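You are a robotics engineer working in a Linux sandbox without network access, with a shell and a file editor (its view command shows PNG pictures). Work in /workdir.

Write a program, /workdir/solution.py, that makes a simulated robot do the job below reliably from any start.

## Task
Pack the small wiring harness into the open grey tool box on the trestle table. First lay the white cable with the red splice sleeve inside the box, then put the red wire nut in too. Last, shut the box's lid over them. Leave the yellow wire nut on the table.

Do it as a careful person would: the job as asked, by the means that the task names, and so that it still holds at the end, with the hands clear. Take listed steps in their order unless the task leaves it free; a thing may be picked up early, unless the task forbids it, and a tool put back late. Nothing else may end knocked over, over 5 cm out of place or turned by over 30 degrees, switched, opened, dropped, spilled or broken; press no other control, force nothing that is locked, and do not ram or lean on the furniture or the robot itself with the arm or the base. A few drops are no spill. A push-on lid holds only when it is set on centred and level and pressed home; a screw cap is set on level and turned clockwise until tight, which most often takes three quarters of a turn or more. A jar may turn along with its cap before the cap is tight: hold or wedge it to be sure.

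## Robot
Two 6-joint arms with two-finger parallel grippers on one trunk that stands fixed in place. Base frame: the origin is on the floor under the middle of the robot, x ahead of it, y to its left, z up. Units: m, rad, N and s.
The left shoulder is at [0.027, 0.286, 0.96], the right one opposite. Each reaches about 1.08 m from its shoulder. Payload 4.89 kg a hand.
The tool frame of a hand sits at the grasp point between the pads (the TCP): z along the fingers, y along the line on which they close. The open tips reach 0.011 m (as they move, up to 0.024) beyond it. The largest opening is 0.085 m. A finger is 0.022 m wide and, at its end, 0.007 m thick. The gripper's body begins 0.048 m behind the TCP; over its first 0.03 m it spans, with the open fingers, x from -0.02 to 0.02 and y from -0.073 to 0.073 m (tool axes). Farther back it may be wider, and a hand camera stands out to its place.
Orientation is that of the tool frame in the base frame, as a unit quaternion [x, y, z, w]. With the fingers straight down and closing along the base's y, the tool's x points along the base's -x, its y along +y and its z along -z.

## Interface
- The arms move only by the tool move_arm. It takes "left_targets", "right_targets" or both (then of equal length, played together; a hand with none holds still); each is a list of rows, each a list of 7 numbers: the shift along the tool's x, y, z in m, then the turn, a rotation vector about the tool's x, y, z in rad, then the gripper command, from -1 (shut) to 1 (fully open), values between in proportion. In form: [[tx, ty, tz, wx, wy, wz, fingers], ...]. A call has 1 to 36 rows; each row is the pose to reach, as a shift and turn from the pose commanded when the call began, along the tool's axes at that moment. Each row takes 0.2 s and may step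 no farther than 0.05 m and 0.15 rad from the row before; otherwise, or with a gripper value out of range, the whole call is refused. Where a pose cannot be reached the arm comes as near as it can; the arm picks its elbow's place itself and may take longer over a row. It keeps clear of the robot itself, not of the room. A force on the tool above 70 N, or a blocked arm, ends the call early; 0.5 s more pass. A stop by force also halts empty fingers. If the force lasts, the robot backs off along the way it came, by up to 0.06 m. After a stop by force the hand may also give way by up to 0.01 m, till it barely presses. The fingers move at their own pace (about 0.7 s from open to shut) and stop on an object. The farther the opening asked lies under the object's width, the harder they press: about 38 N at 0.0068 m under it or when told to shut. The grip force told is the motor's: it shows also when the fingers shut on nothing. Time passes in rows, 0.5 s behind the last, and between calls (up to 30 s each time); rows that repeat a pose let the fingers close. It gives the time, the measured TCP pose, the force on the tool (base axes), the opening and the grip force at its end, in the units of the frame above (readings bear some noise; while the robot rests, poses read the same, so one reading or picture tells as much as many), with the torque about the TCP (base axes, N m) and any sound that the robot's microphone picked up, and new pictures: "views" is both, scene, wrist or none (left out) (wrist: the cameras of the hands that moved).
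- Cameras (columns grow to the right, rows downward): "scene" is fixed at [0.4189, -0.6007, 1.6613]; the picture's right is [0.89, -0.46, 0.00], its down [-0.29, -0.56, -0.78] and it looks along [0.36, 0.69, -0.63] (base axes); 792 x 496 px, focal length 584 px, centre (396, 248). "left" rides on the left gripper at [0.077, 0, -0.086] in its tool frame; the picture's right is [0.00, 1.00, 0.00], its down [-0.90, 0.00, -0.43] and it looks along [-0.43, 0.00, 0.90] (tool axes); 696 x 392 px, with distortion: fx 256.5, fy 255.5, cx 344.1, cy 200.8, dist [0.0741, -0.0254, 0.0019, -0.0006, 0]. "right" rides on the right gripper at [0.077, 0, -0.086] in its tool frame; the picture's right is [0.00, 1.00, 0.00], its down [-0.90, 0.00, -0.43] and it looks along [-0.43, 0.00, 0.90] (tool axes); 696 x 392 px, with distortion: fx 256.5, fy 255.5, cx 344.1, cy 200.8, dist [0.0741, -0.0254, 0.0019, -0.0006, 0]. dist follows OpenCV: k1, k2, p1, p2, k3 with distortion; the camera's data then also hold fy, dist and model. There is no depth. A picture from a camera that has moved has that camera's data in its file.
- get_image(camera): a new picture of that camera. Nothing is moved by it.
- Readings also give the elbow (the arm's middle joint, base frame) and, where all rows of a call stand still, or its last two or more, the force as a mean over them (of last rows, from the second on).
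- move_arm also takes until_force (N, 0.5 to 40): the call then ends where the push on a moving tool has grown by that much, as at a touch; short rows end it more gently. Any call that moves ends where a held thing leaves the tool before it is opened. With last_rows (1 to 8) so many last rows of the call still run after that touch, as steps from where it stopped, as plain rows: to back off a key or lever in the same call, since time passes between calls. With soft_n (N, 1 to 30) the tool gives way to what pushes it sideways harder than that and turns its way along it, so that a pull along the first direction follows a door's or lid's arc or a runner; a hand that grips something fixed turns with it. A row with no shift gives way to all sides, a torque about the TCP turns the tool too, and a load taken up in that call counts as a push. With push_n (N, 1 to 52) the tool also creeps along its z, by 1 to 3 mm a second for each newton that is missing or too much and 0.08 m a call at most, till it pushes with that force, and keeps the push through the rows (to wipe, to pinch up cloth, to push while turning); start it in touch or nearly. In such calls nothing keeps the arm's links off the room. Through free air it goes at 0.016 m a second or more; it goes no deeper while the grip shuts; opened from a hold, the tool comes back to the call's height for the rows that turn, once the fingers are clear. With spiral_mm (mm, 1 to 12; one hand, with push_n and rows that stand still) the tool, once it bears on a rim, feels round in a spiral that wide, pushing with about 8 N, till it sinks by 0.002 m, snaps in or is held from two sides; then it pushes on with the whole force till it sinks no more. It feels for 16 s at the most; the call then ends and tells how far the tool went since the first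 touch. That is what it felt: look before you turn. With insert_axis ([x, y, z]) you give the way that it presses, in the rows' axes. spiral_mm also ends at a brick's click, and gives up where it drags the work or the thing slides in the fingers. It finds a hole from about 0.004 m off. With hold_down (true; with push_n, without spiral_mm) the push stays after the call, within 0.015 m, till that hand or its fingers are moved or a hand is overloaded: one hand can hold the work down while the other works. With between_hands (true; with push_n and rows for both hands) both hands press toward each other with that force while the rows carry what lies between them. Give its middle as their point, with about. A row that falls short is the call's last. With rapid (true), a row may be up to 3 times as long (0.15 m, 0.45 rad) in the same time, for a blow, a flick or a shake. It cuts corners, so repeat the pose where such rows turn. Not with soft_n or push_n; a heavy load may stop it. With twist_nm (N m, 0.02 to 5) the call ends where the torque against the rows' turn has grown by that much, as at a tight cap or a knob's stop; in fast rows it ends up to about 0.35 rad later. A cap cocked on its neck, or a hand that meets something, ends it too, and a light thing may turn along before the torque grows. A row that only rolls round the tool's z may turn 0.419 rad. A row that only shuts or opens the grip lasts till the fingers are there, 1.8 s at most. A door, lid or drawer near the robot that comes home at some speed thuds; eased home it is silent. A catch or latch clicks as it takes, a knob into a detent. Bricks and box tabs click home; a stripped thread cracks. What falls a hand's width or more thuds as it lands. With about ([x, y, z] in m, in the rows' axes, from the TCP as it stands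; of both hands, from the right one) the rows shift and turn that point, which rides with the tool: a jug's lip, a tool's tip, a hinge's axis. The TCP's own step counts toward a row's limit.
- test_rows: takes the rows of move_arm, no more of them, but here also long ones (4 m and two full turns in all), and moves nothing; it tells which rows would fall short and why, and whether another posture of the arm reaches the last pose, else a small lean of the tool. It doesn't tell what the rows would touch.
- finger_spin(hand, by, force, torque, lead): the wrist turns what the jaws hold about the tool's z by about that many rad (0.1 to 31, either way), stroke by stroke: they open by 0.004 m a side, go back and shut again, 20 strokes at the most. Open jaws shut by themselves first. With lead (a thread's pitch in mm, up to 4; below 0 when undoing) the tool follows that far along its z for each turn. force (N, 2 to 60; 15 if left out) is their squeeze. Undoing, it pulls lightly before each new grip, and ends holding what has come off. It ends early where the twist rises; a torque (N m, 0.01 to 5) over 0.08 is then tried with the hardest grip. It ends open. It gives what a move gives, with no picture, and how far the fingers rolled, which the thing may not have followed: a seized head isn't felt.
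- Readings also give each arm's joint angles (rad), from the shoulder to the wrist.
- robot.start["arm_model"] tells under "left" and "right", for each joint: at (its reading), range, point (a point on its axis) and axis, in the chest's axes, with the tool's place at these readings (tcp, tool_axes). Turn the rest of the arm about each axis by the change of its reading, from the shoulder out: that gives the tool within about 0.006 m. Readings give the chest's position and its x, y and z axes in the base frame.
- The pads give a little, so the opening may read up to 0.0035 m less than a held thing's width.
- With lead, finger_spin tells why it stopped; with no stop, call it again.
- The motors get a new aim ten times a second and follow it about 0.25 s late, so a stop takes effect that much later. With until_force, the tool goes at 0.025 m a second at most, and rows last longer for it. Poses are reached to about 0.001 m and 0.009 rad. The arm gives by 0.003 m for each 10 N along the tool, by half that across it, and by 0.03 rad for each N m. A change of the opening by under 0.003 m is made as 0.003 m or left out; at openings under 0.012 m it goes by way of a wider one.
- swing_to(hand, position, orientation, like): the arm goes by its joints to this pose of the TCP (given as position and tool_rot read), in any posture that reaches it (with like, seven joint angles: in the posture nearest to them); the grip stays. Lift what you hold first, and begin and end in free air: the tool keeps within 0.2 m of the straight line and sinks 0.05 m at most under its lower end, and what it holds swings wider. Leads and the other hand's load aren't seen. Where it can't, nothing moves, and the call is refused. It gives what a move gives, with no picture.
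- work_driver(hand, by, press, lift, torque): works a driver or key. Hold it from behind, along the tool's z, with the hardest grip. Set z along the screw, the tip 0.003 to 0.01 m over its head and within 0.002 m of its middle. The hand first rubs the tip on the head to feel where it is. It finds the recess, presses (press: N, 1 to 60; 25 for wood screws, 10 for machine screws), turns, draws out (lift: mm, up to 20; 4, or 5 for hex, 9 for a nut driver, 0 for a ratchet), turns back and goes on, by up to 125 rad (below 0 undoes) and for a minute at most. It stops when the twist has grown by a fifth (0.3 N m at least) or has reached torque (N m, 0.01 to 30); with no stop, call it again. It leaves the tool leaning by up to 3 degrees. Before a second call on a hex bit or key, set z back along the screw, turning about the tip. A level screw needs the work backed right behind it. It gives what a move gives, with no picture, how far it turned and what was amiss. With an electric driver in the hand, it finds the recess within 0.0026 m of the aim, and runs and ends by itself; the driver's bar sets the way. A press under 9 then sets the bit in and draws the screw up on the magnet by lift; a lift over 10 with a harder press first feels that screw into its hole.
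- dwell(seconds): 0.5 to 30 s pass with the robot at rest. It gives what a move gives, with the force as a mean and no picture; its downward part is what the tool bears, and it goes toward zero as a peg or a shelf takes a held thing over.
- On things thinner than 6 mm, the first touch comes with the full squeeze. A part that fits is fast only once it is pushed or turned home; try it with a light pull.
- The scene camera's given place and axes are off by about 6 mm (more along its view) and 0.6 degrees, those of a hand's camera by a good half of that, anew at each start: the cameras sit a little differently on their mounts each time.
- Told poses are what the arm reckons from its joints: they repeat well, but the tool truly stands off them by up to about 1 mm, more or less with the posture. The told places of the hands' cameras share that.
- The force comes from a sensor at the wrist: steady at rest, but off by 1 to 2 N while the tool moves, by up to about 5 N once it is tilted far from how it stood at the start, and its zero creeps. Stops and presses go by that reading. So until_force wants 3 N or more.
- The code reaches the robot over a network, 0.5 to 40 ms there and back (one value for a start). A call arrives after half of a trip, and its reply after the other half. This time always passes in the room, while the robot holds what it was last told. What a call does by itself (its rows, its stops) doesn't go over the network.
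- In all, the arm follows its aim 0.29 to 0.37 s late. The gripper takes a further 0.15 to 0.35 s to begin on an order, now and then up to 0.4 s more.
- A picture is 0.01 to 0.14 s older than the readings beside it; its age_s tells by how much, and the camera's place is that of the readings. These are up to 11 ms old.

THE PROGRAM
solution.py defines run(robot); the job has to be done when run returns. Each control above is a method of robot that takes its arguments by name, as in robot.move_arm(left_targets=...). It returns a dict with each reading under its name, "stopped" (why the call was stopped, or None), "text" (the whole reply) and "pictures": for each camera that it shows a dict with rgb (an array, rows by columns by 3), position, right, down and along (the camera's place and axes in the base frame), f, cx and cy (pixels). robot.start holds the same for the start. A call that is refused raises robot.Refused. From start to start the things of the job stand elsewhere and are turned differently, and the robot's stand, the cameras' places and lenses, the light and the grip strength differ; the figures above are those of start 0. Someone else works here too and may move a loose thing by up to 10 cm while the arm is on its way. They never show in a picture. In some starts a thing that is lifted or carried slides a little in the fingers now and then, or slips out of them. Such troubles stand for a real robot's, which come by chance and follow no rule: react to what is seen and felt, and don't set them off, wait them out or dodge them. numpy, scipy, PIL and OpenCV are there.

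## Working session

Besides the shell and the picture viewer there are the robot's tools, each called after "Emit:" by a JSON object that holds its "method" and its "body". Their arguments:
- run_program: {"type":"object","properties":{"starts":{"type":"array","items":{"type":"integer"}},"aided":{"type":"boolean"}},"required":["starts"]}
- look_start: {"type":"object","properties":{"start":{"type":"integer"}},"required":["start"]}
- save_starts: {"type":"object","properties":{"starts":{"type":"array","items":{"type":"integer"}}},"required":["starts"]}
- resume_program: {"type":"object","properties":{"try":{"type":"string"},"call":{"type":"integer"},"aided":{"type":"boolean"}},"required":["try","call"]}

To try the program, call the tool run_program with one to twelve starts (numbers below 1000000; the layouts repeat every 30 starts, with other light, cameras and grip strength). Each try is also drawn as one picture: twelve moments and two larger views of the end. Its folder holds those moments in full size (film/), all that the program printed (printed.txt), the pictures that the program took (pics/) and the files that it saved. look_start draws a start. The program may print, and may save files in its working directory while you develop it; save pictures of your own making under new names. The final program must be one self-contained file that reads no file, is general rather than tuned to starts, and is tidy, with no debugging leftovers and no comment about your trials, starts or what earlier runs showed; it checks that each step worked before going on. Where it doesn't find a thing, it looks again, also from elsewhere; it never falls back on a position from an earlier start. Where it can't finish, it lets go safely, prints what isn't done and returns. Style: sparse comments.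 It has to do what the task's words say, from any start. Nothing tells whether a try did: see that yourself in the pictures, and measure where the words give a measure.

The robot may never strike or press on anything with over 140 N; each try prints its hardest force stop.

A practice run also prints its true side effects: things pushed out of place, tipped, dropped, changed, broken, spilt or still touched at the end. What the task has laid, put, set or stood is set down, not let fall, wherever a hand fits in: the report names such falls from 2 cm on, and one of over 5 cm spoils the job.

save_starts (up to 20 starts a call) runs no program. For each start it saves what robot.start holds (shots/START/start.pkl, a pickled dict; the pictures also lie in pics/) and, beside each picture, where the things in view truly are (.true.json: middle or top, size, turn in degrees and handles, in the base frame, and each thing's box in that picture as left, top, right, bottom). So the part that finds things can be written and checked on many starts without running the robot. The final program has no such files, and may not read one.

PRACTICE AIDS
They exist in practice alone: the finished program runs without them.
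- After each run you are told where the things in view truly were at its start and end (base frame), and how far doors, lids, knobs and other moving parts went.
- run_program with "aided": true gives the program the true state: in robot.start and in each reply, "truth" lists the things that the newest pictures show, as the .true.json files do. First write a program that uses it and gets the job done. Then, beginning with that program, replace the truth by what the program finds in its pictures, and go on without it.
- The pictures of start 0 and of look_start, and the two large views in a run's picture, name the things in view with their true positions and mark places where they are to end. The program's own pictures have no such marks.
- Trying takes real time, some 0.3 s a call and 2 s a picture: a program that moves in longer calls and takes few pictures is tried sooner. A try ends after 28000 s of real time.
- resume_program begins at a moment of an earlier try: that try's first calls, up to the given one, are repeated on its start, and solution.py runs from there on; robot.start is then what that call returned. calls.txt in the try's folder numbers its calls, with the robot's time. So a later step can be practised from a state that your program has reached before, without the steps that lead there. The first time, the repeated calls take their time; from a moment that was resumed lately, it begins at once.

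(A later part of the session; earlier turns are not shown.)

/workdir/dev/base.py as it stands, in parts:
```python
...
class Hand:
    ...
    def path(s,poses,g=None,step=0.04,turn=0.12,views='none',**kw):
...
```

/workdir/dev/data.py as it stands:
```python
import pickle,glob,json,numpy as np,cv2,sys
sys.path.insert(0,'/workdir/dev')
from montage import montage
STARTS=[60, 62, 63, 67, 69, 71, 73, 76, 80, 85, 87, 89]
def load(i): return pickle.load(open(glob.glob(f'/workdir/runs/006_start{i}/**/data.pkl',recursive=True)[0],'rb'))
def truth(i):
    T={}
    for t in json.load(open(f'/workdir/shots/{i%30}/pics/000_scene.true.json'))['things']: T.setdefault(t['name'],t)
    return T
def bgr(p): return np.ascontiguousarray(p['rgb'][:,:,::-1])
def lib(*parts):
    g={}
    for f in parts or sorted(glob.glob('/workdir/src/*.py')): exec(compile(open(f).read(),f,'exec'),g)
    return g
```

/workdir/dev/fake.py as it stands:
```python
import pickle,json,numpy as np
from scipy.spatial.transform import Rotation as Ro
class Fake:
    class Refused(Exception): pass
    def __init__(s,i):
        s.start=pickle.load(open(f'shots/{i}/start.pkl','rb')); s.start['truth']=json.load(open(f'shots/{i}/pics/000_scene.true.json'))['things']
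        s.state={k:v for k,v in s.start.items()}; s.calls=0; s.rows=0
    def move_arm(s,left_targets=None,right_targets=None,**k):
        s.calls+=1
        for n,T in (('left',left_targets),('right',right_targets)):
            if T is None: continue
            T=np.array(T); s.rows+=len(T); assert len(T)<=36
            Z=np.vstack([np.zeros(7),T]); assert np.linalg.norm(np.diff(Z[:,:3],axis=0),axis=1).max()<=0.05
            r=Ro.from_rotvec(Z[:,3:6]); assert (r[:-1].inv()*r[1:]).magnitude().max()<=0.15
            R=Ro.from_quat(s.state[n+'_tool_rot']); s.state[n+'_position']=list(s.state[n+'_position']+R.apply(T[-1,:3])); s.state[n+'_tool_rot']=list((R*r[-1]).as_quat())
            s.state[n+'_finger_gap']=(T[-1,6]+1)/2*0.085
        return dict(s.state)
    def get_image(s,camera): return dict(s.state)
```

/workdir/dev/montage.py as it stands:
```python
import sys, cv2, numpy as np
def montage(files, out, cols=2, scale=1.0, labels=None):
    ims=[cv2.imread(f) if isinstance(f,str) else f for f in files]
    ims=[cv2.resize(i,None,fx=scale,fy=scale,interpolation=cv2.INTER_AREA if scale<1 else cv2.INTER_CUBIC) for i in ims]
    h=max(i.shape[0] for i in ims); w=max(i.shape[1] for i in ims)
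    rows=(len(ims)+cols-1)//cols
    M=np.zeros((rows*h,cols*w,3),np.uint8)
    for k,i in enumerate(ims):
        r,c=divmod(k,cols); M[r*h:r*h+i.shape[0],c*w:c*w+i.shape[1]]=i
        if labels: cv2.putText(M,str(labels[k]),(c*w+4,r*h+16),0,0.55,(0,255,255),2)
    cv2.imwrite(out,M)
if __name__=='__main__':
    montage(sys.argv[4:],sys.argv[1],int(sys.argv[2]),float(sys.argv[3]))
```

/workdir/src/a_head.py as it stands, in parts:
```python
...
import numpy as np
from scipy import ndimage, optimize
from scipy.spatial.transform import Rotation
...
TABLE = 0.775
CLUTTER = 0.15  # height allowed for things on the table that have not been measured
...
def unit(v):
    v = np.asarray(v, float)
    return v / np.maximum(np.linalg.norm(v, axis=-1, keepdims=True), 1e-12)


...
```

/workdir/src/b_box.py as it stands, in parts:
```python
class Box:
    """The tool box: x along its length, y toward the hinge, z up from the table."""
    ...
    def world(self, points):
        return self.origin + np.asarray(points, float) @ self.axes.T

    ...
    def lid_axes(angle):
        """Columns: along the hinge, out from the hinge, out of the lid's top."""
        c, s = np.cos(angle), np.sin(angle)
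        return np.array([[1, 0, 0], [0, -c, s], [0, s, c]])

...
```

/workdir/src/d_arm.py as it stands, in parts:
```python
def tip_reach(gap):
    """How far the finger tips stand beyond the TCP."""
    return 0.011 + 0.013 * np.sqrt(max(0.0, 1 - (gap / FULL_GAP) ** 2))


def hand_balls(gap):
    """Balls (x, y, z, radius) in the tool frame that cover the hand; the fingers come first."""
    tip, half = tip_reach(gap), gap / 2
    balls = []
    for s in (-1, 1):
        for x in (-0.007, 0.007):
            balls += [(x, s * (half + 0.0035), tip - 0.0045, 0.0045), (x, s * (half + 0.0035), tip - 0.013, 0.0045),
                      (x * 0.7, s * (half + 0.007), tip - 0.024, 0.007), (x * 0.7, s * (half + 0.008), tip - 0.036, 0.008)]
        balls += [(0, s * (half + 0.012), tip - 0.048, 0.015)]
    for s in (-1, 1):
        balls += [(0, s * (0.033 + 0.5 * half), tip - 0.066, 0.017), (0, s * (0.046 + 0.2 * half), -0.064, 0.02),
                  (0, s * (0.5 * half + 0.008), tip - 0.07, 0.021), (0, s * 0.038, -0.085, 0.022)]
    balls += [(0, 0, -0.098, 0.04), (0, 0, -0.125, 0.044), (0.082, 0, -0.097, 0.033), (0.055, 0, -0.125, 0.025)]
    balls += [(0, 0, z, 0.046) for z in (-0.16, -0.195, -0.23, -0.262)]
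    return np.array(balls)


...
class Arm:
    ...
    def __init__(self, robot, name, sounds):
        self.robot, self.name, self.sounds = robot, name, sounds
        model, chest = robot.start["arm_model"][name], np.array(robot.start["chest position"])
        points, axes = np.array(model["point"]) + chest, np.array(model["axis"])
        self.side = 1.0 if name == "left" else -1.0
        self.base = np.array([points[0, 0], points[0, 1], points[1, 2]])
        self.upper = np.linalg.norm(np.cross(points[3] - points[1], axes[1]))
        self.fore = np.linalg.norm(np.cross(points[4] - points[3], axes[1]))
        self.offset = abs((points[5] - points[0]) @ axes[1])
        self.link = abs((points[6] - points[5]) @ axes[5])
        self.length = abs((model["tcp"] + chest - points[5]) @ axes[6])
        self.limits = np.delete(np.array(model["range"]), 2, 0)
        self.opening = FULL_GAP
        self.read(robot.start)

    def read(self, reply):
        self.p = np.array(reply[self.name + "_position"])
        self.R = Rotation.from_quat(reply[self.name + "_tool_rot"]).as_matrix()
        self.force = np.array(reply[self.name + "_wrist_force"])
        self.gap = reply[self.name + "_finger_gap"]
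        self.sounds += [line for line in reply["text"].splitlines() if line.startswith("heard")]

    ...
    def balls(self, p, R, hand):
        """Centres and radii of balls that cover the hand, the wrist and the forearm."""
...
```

View /workdir/view/a.png

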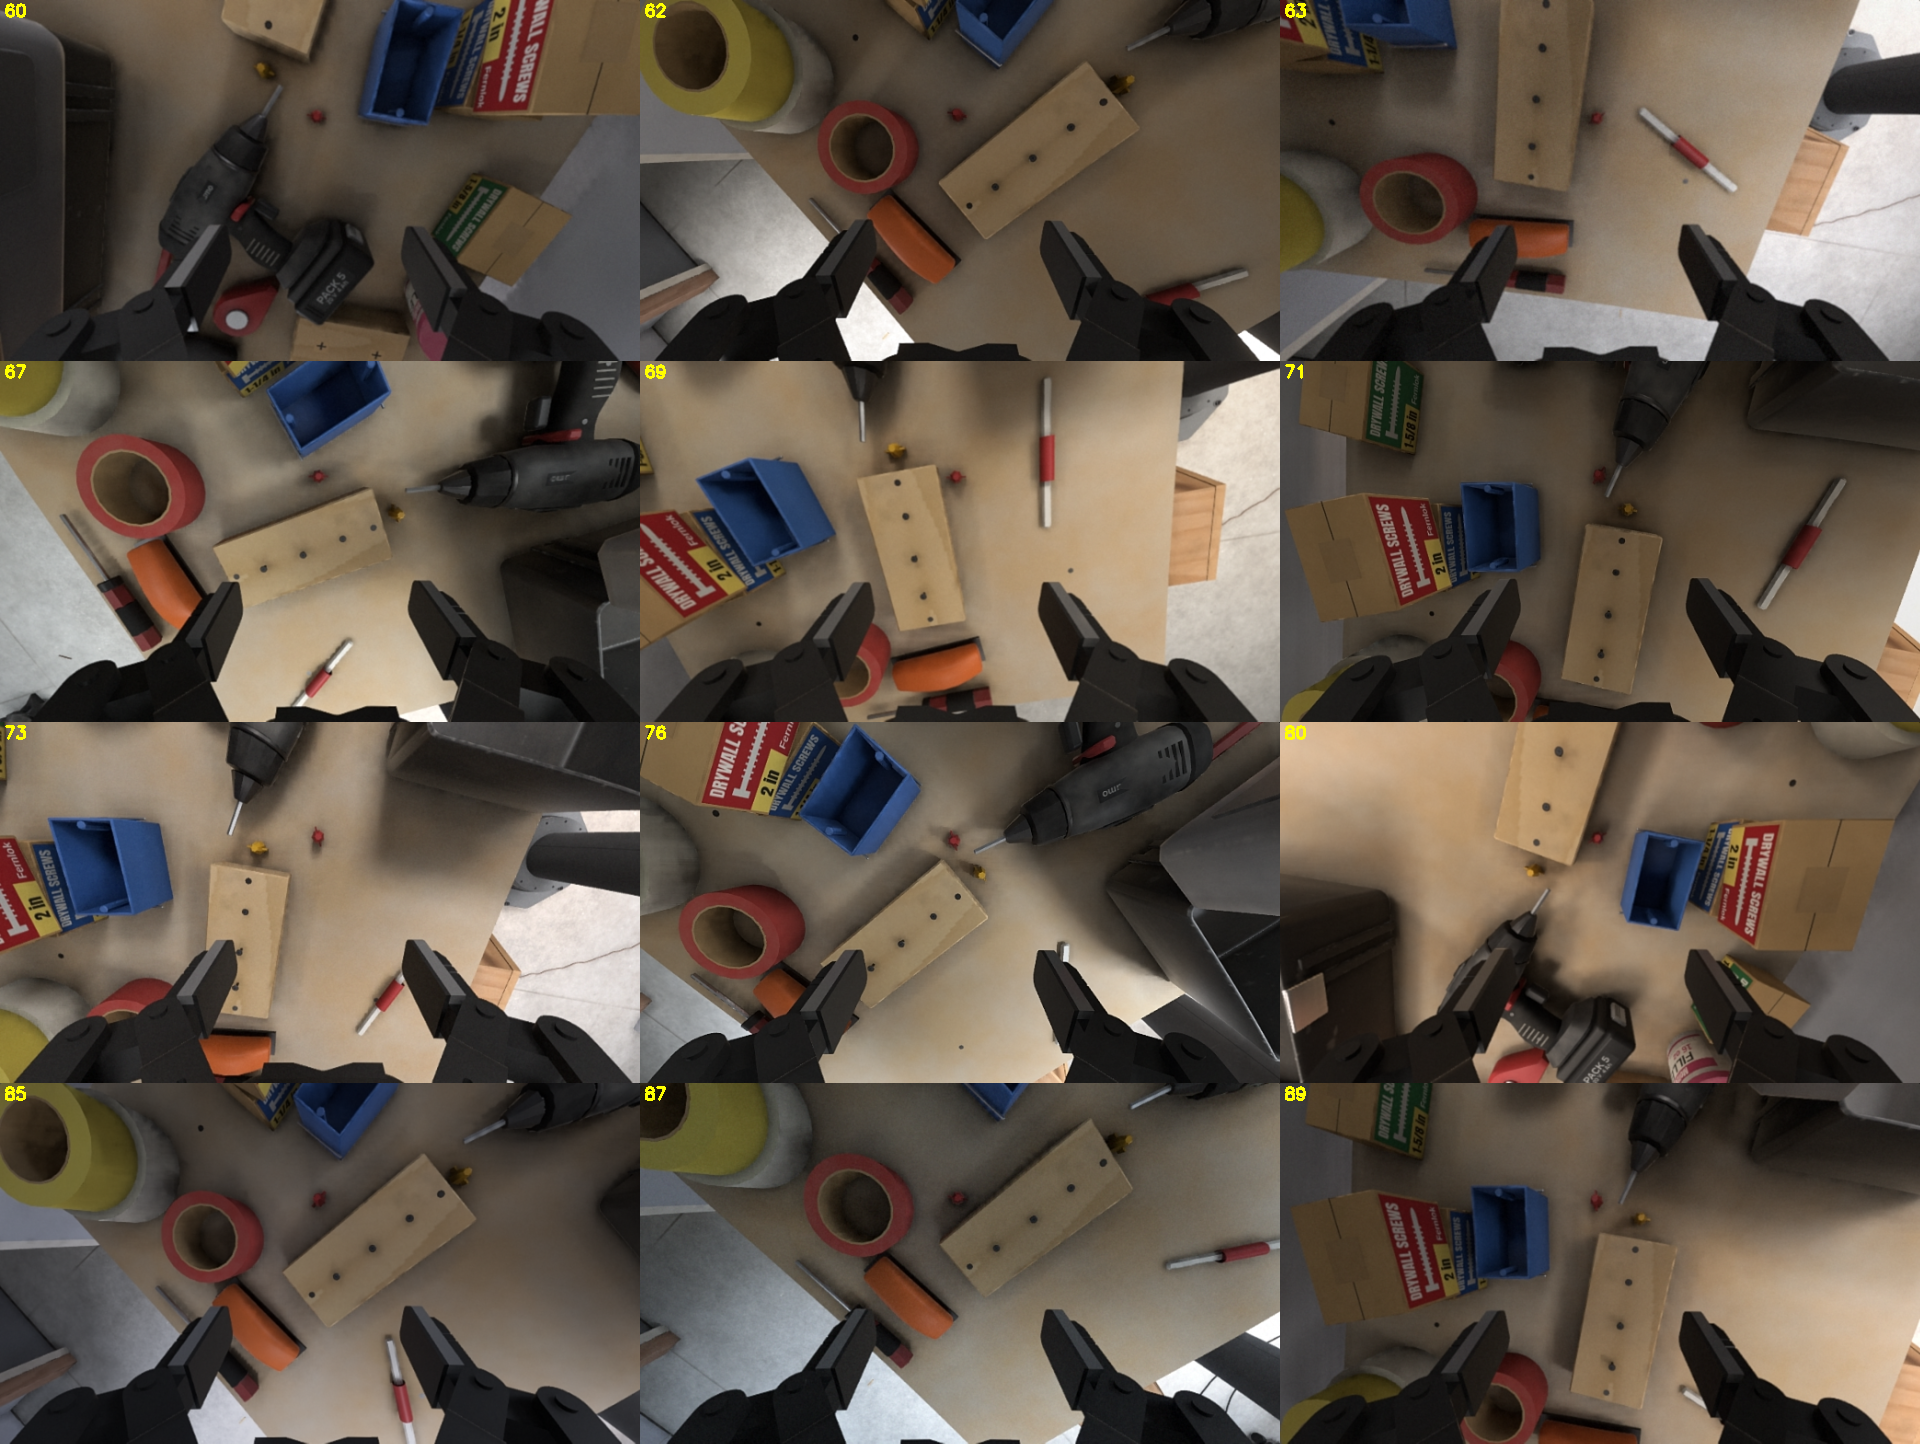

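```bash
cd /workdir; cat > src/c_view.py <<'E'
class View:
    """A picture without its lens distortion, with the hand that took it masked out."""

    def __init__(self, picture, arm=None):
        self.eye = np.array(picture["position"], float)
        self.axes = np.array([picture["right"], picture["down"], picture["along"]], float)
        self.K = np.array([[picture["f"], 0, picture["cx"]], [0, picture.get("fy", picture["f"]), picture["cy"]], [0, 0, 1]])
        self.rgb = np.asarray(picture["rgb"], np.float32)
        self.height, self.width = self.rgb.shape[:2]
        clear = np.ones((self.height, self.width), np.uint8)
        if "dist" in picture:
            maps = cv2.initUndistortRectifyMap(self.K, np.array(picture["dist"], float), None, self.K,
                                               (self.width, self.height), cv2.CV_32FC1)
            self.rgb = np.clip(cv2.remap(self.rgb, *maps, cv2.INTER_CUBIC, borderMode=cv2.BORDER_REPLICATE), 0, 255)
            clear = cv2.remap(clear, *maps, cv2.INTER_NEAREST)
        if arm:
            self.hide_hand(clear, arm)
        self.clear = cv2.erode(clear, np.ones((7, 7), np.uint8), borderValue=0) > 0

    def hide_hand(self, clear, arm):
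        tip, half = tip_reach(arm.gap), arm.gap / 2
        for s in (-1, 1):
            finger = ((-0.016, 0.016), (s * (half - 0.005), s * (half + 0.014)), (tip + 0.005, tip - 0.04))
            links = ((-0.022, 0.022), (s * max(0, half - 0.014), s * 0.078), (tip - 0.034, -0.07))
            for block in (finger, links, ((-0.025, 0.025), (0, s * 0.04), (-0.055, -0.07))):
                corners = arm.p + np.array(list(itertools.product(*block))) @ arm.R.T
                local = (corners - self.eye) @ self.axes.T
                local[:, 2] = np.maximum(local[:, 2], 0.004)
                pixels = (local / local[:, 2:]) @ self.K[:2].T
                cv2.fillConvexPoly(clear, cv2.convexHull(pixels.astype(np.int32)), 0)

    def project(self, points):
        local = (np.asarray(points) - self.eye) @ (self.K @ self.axes).T
        return np.where(local[..., 2:] > 0.02, local[..., :2] / np.maximum(local[..., 2:], 0.02), -1e4)

    def ray(self, pixels):
        pixels = np.asarray(pixels, float)
        return unit(np.concatenate([pixels, np.ones_like(pixels[..., :1])], -1) @ np.linalg.inv(self.K @ self.axes).T)

    def at_height(self, pixels, z):
        ray = self.ray(pixels)
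        return self.eye + ray * ((z - self.eye[2]) / np.minimum(ray[..., 2], -1e-3))[..., None]

    def scale(self, point):
        """Metres per pixel at a point."""
        return float((point - self.eye) @ self.axes[2]) / self.K[0, 0]

    def index(self, pixels):
        """Rows and columns for pixels; those outside fall on the masked border."""
        return (np.clip(pixels[..., 1] + 0.5, 0, self.height - 1).astype(int),
                np.clip(pixels[..., 0] + 0.5, 0, self.width - 1).astype(int))

    def sees(self, points):
        return self.clear[self.index(self.project(points))]

    def plane(self, origin, right, down):
        """The homography from a grid in space to the picture."""
        return self.K @ self.axes @ np.stack([right, down, origin - self.eye], 1)


def warp(image, homography, size):
    return cv2.warpPerspective(image, homography, size, flags=cv2.INTER_LINEAR | cv2.WARP_INVERSE_MAP)


def blur(image, sigma):
    return cv2.GaussianBlur(image, (0, 0), sigma)


def relief(views, centre, radius=0.17, cell=0.0012):
    """Points on the edges of what stands around a place, by plane-sweep stereo."""
    count = int(2 * radius / cell)
    size, eye = (count, count), views[0].eye
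    corner = np.array([centre[0] - radius, centre[1] - radius, TABLE])
    heights = np.arange(-0.012, CLUTTER + 0.012, 0.003)

    def sweep(view, image, height):
        share = 1 - height / (eye[2] - TABLE)
        return warp(image, view.plane(eye + (corner - eye) * share, [cell * share, 0, 0], [0, cell * share, 0]), size)

    details = []
    for view in views:
        level = np.median(sweep(view, view.rgb, 0)[sweep(view, view.clear.astype(np.float32), 0) > 0.99])
        image = np.log(blur(view.rgb, 0.8) / level + 0.3)
        details.append(np.dstack([image - blur(image, 2.5), view.clear.astype(np.float32)]))
    first = sweep(views[0], details[0], 0)
    costs = []
    for height in heights:
        others = [sweep(view, detail, height) for view, detail in zip(views[1:], details[1:])]
        errors = np.array([blur(((other - first)[..., :3] ** 2).sum(-1), 2.0) for other in others])
        seen = np.array([other[..., 3] > 0.99 for other in others])
        costs.append(np.where(seen.sum(0) >= 2, (errors * seen).sum(0) / np.maximum(seen.sum(0), 1), 1))
    costs = np.array(costs)
    best, least = costs.argmin(0), costs.min(0)
    rival = np.where(np.abs(np.arange(len(heights))[:, None, None] - best) > 4, costs, 1).min(0)
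    image = sweep(views[0], blur(views[0].rgb, 1.0), 0)
    slopes = [cv2.Sobel(image * 16, cv2.CV_32F, *d).astype(np.int16) for d in ((1, 0), (0, 1))]
    edges = cv2.Canny(*slopes, 40, 80, L2gradient=True) > 0
    sure = edges & (first[..., 3] > 0.99) & (rival > 1.4 * least + 1e-5) & (best > 0) & (best < len(heights) - 1)
    rows, columns = np.nonzero(sure)
    share = 1 - heights[best[sure]] / (eye[2] - TABLE)
    points = eye + (corner + cell * np.stack([columns, rows, 0 * rows], 1) - eye) * share[:, None]
    tree = spatial.cKDTree(points)
    return points[tree.query_ball_point(points, 0.006, return_length=True) >= 6]


E
sed -i 's/from scipy import ndimage, optimize$/from scipy import ndimage, optimize, spatial/' src/a_head.py
cat >> dev/data.py <<'E'
class FakeArm:
    def __init__(s,p,gap=0.085):
        ax=np.array([p['right'],p['down'],p['along']]); a=np.arcsin(0.43)
        Rc=np.array([[0,1,0],[-np.cos(a),0,-np.sin(a)],[-np.sin(a),0,np.cos(a)]])
        s.R=ax.T@Rc; s.p=np.array(p['position'])-s.R@[0.077,0,-0.086]; s.gap=gap
def mkview(g,c,p,gap=0.085): return g['View'](p,None if c=='scene' else FakeArm(p,gap))
def topview(g,v,centre,radius=0.17,cell=0.0008,z=0.775):
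    n=int(2*radius/cell); im=g['warp'](v.rgb*(0.5+0.5*v.clear[...,None]).astype(np.float32),v.plane(np.array([centre[0]-radius,centre[1]-radius,z]),[cell,0,0],[0,cell,0]),(n,n))
    return np.ascontiguousarray(np.clip(im*110/np.median(im[im>0]),0,255).astype(np.uint8)[:,:,::-1])
def drawpts(im,P,centre,radius=0.17,cell=0.0008):
    col=cv2.applyColorMap(np.clip((P[:,2]-0.775)/0.1*255,0,255).astype(np.uint8)[:,None],cv2.COLORMAP_JET)[:,0]
    for q,c in zip(P,col): cv2.circle(im,(int((q[0]-centre[0]+radius)/cell),int((q[1]-centre[1]+radius)/cell)),1,tuple(map(int,c)),-1)
E
cat > dev/t_relief.py <<'E'
from data import *
import time
g=lib(); ims=[]
for i in STARTS:
    d=load(i); V=[mkview(g,c,p) for t,c,p in d['pics'] if t=='wire nut']; c=np.array(d['truth']['wire nut']['centre'])
    t0=time.time(); P=g['relief'](V,c); print(i,len(P),round(time.time()-t0,2))
    im=topview(g,V[0],c); drawpts(im,P,c); ims.append(im)
montage(ims,'view/a.png',4,1.1,STARTS)
E
python3 dev/t_relief.py
```

```text
60 5170 1.05
62 5969 1.06
63 2587 0.99
67 3871 0.93
69 3220 0.94
71 3991 0.9
73 3087 0.88
76 5248 1.05
80 4024 0.9
85 5510 1.01
87 4657 1.02
89 3908 0.86
```

View /workdir/view/a.png

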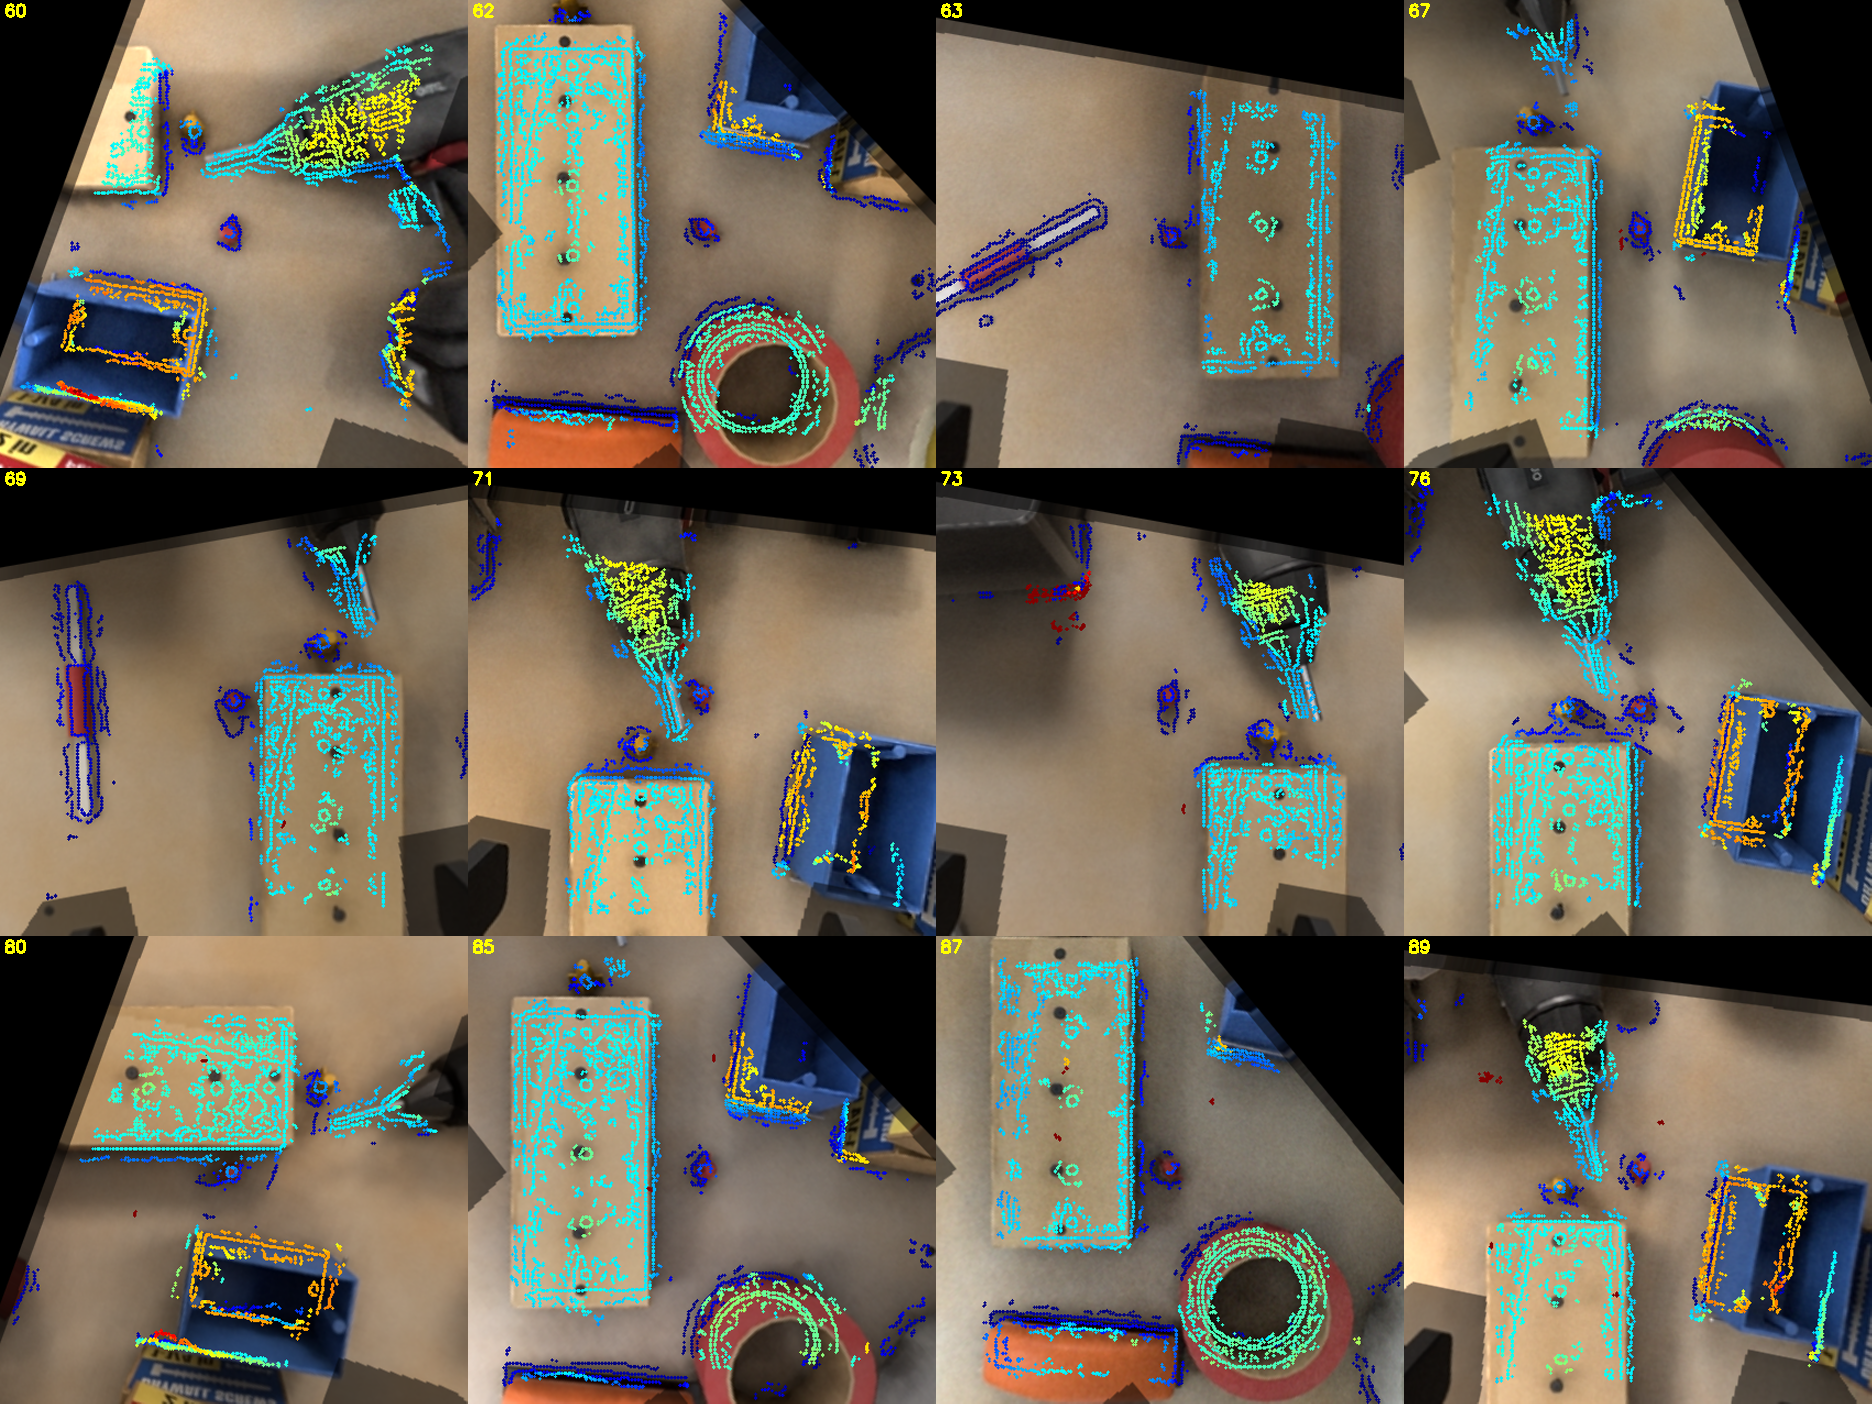

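```bash
cd /workdir; python3 - <<'E'
import sys; sys.path.insert(0,'dev')
from data import *
ims=[];L=[]
for i in (60,62,67,80,87):
    d=load(i); ims+=[bgr(p) for t,c,p in d['pics'] if t=='survey']; L+=[i]*3
ims=[cv2.resize(i,None,fx=392/i.shape[0],fy=392/i.shape[0]) for i in ims]
montage(ims,'view/a.png',3,0.9,L)
E
```

```text
(no output)
```

View /workdir/view/a.png

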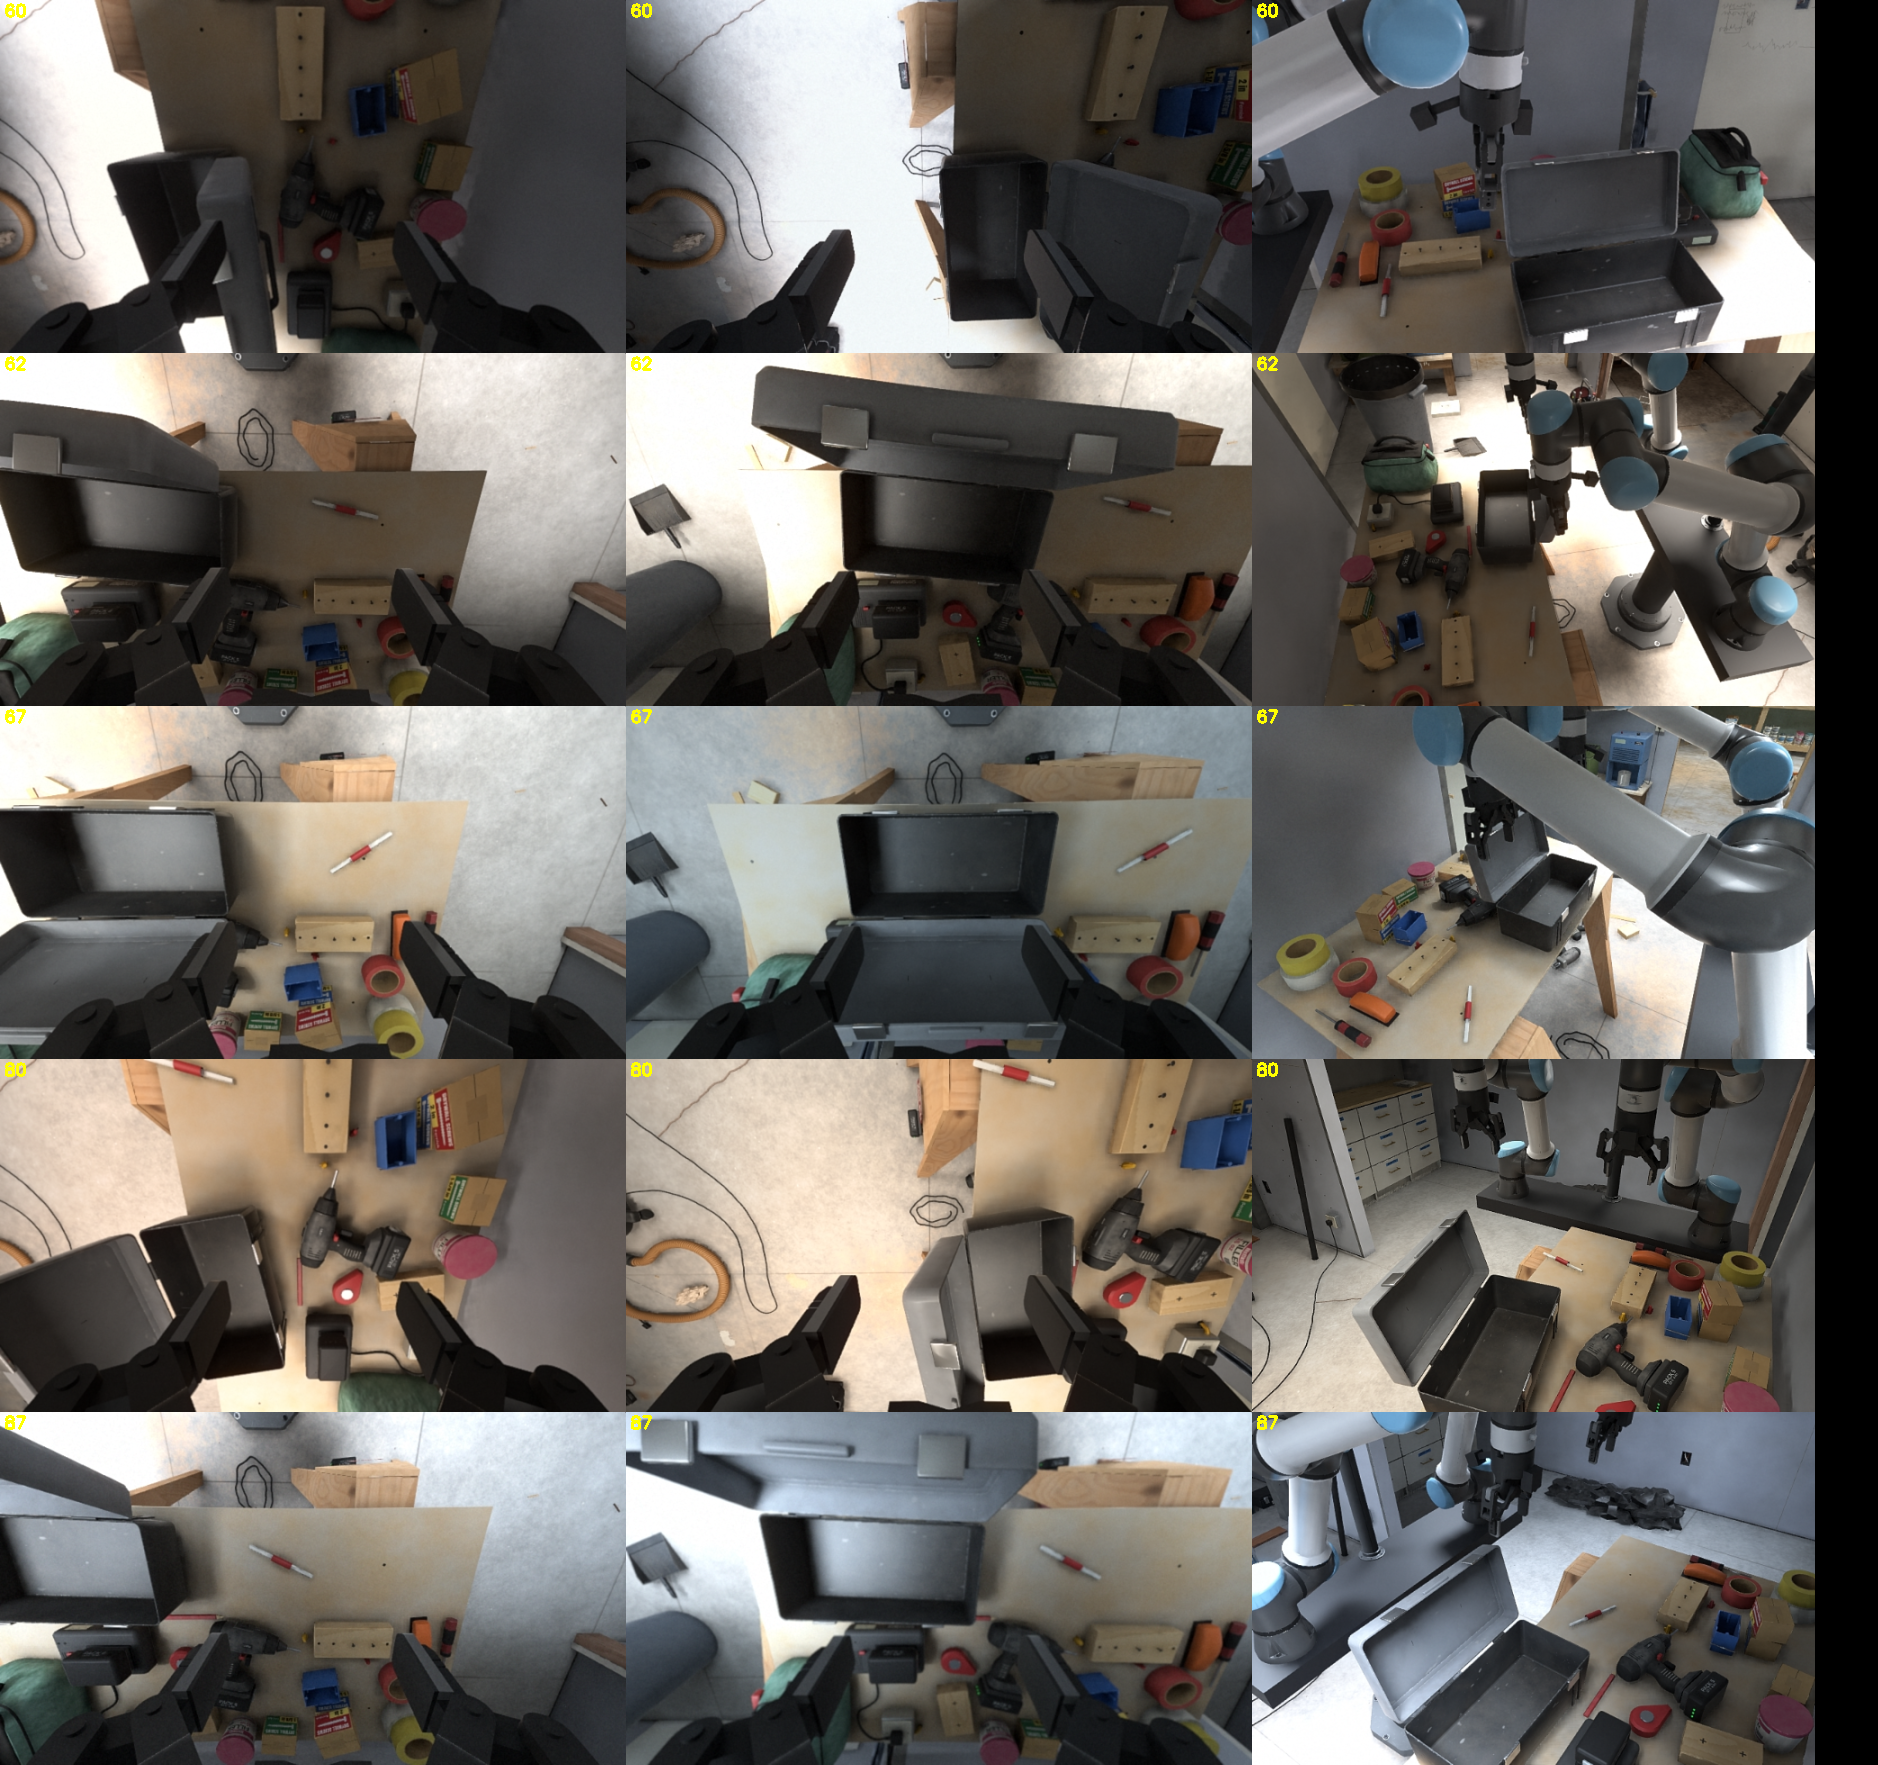

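```bash
cd /workdir; cat > dev/t_hand.py <<'E'
from data import *
from scipy.spatial.transform import Rotation as Ro
from fake import Fake
g=lib(); ims=[]
for i,h in ((1,'right'),(21,'left'),(3,'right'),(11,'left'),(4,'right'),(14,'right')):
    F=Fake(i); A=g['Arm'](F,h,[]); v=g['View'](F.start['pictures']['scene'])
    C,r=A.balls(A.p,A.R,g['hand_balls'](0.085)); S=2.2
    im=cv2.resize(np.clip((v.rgb/255)**0.6*255,0,255).astype(np.uint8)[:,:,::-1],None,fx=S,fy=S,interpolation=cv2.INTER_CUBIC)
    for c,q in zip(C,r):
        u=(v.project(c)+0.5)*S; cv2.circle(im,(int(u[0]),int(u[1])),int(abs(q/v.scale(c))*S),(0,255,0),1)
    u=(v.project(A.p-0.1*A.R[:,2])*S).astype(int)
    im=cv2.copyMakeBorder(im,400,400,400,400,0); ims.append(im[u[1]+400-300:u[1]+400+300,u[0]+400-300:u[0]+400+300].copy())
montage(ims,'view/a.png',3,1.0)
E
python3 dev/t_hand.py
```

```text
(no output)
```

View /workdir/view/a.png

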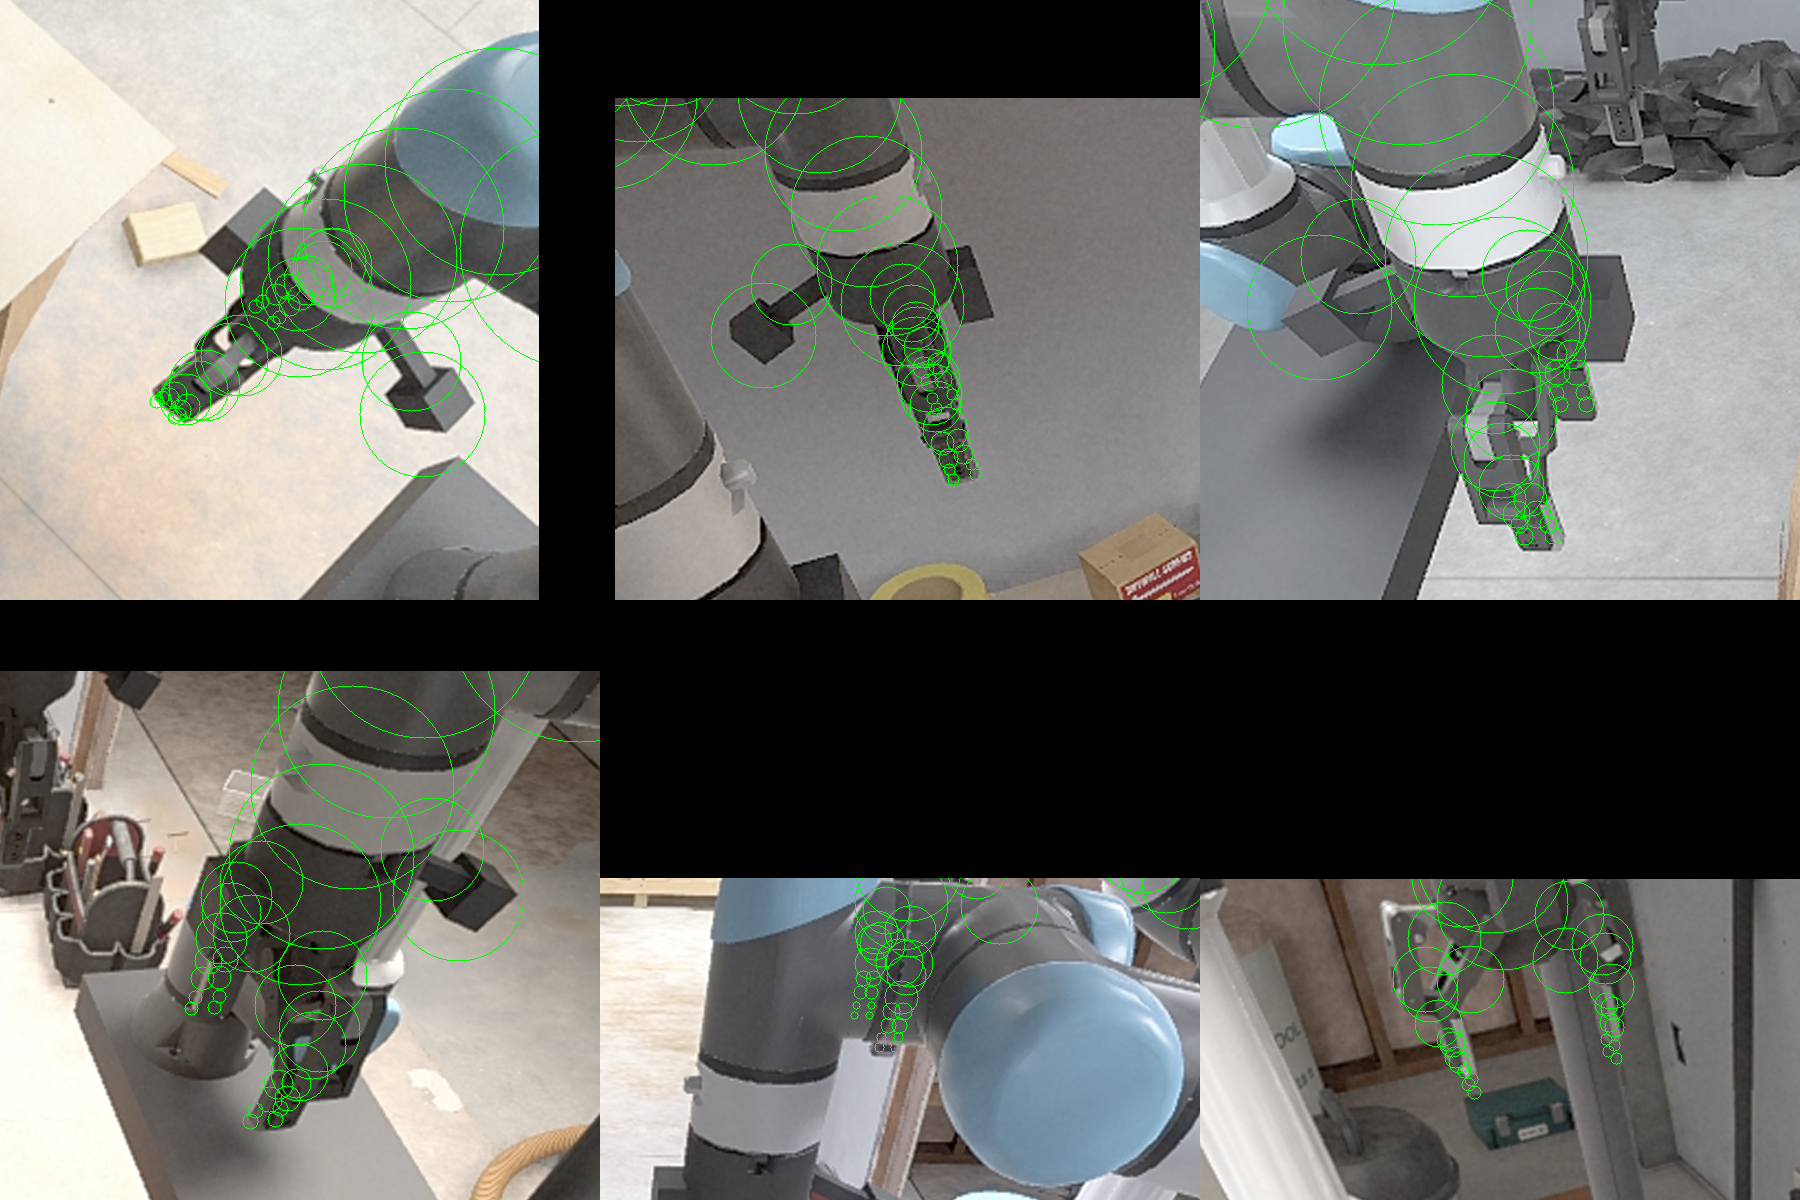

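```bash
cd /workdir; python3 - <<'E'
s=open('src/d_arm.py').read()
old=s[s.index("    for s in (-1, 1):\n        balls += [(0, s * (0.033"):s.index("    balls += [(0, 0, z, 0.046)")]
new='''    for s in (-1, 1):
        balls += [(0, s * (0.034 + 0.55 * half), tip - 0.066, 0.017), (0, s * (0.046 + 0.2 * half), -0.076, 0.021),
                  (0, s * (0.5 * half + 0.008), tip - 0.072, 0.021), (0, s * 0.034, -0.088, 0.022)]
    balls += [(0, 0, -0.1, 0.04), (0, 0, -0.125, 0.044), (-0.042, 0, -0.11, 0.031)]
    balls += [(0.083, 0, -0.097, 0.028), (0.055, 0, -0.12, 0.018)]
'''
s=s.replace(old,new); open('src/d_arm.py','w').write(s)
E
cat > src/f_findbox.py <<'E'
def box_outline(lid, spacing):
    """Points on the box's edges in its own frame, and the edges' directions there."""
    x, y, z, r, d = Box.LENGTH, Box.WIDTH, Box.HEIGHT, Box.LID_REACH, Box.LID_DEPTH
    edges = []
    for level in (z, 0.002):
        edges += [((0.015 - x, s * y, level), (x - 0.015, s * y, level)) for s in (-1, 1)]
        edges += [((s * x, 0.015 - y, level), (s * x, y - 0.015, level)) for s in (-1, 1)]
    on_lid = [((0.015 - x, r, 0), (x - 0.015, r, 0)), ((0.02 - x, r - 0.003, d - 0.003), (x - 0.02, r - 0.003, d - 0.003))]
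    for s in (-1, 1):
        on_lid += [((s * (x + 0.002), 0.015, 0), (s * (x + 0.002), r - 0.015, 0)),
                   ((s * (x - 0.002), 0.02, d - 0.003), (s * (x - 0.002), r - 0.02, d - 0.003))]
    edges += list(Box.HINGE + np.array(on_lid) @ Box.lid_axes(lid).T)
    points, directions = [], []
    for a, b in np.array(edges):
        count = int(np.linalg.norm(b - a) / spacing) + 1
        points.append(np.linspace(a, b, count))
        directions.append(np.tile(unit(b - a), (count, 1)))
    return np.concatenate(points), np.concatenate(directions)


E
cat > dev/t_wire.py <<'E'
from data import *
g=lib(); ims=[]
for i,k in ((67,4),(62,4),(80,3),(87,4)):
    d=load(i); t,c,p=d['pics'][k]; v=mkview(g,c,p); b=d['truth']['tool box']; B=g['Box'](*b['centre'][:2],np.radians(b['yaw']))
    P,D=g['box_outline'](B.lid,0.012); S=2
    im=cv2.resize(np.clip((v.rgb*(0.6+0.4*v.clear[...,None])/255)**0.55*255,0,255).astype(np.uint8)[:,:,::-1],None,fx=S,fy=S,interpolation=cv2.INTER_CUBIC)
    for u in (v.project(B.world(P))+0.5)*S-0.5: cv2.circle(im,(int(round(u[0])),int(round(u[1]))),1,(0,255,0),-1)
    x0={67:350,62:250,80:0,87:0}[i]; ims.append(im[:,x0:x0+950].copy())
montage(ims,'view/a.png',2,1.0)
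E
python3 dev/t_wire.py
```

```text
(no output)
```

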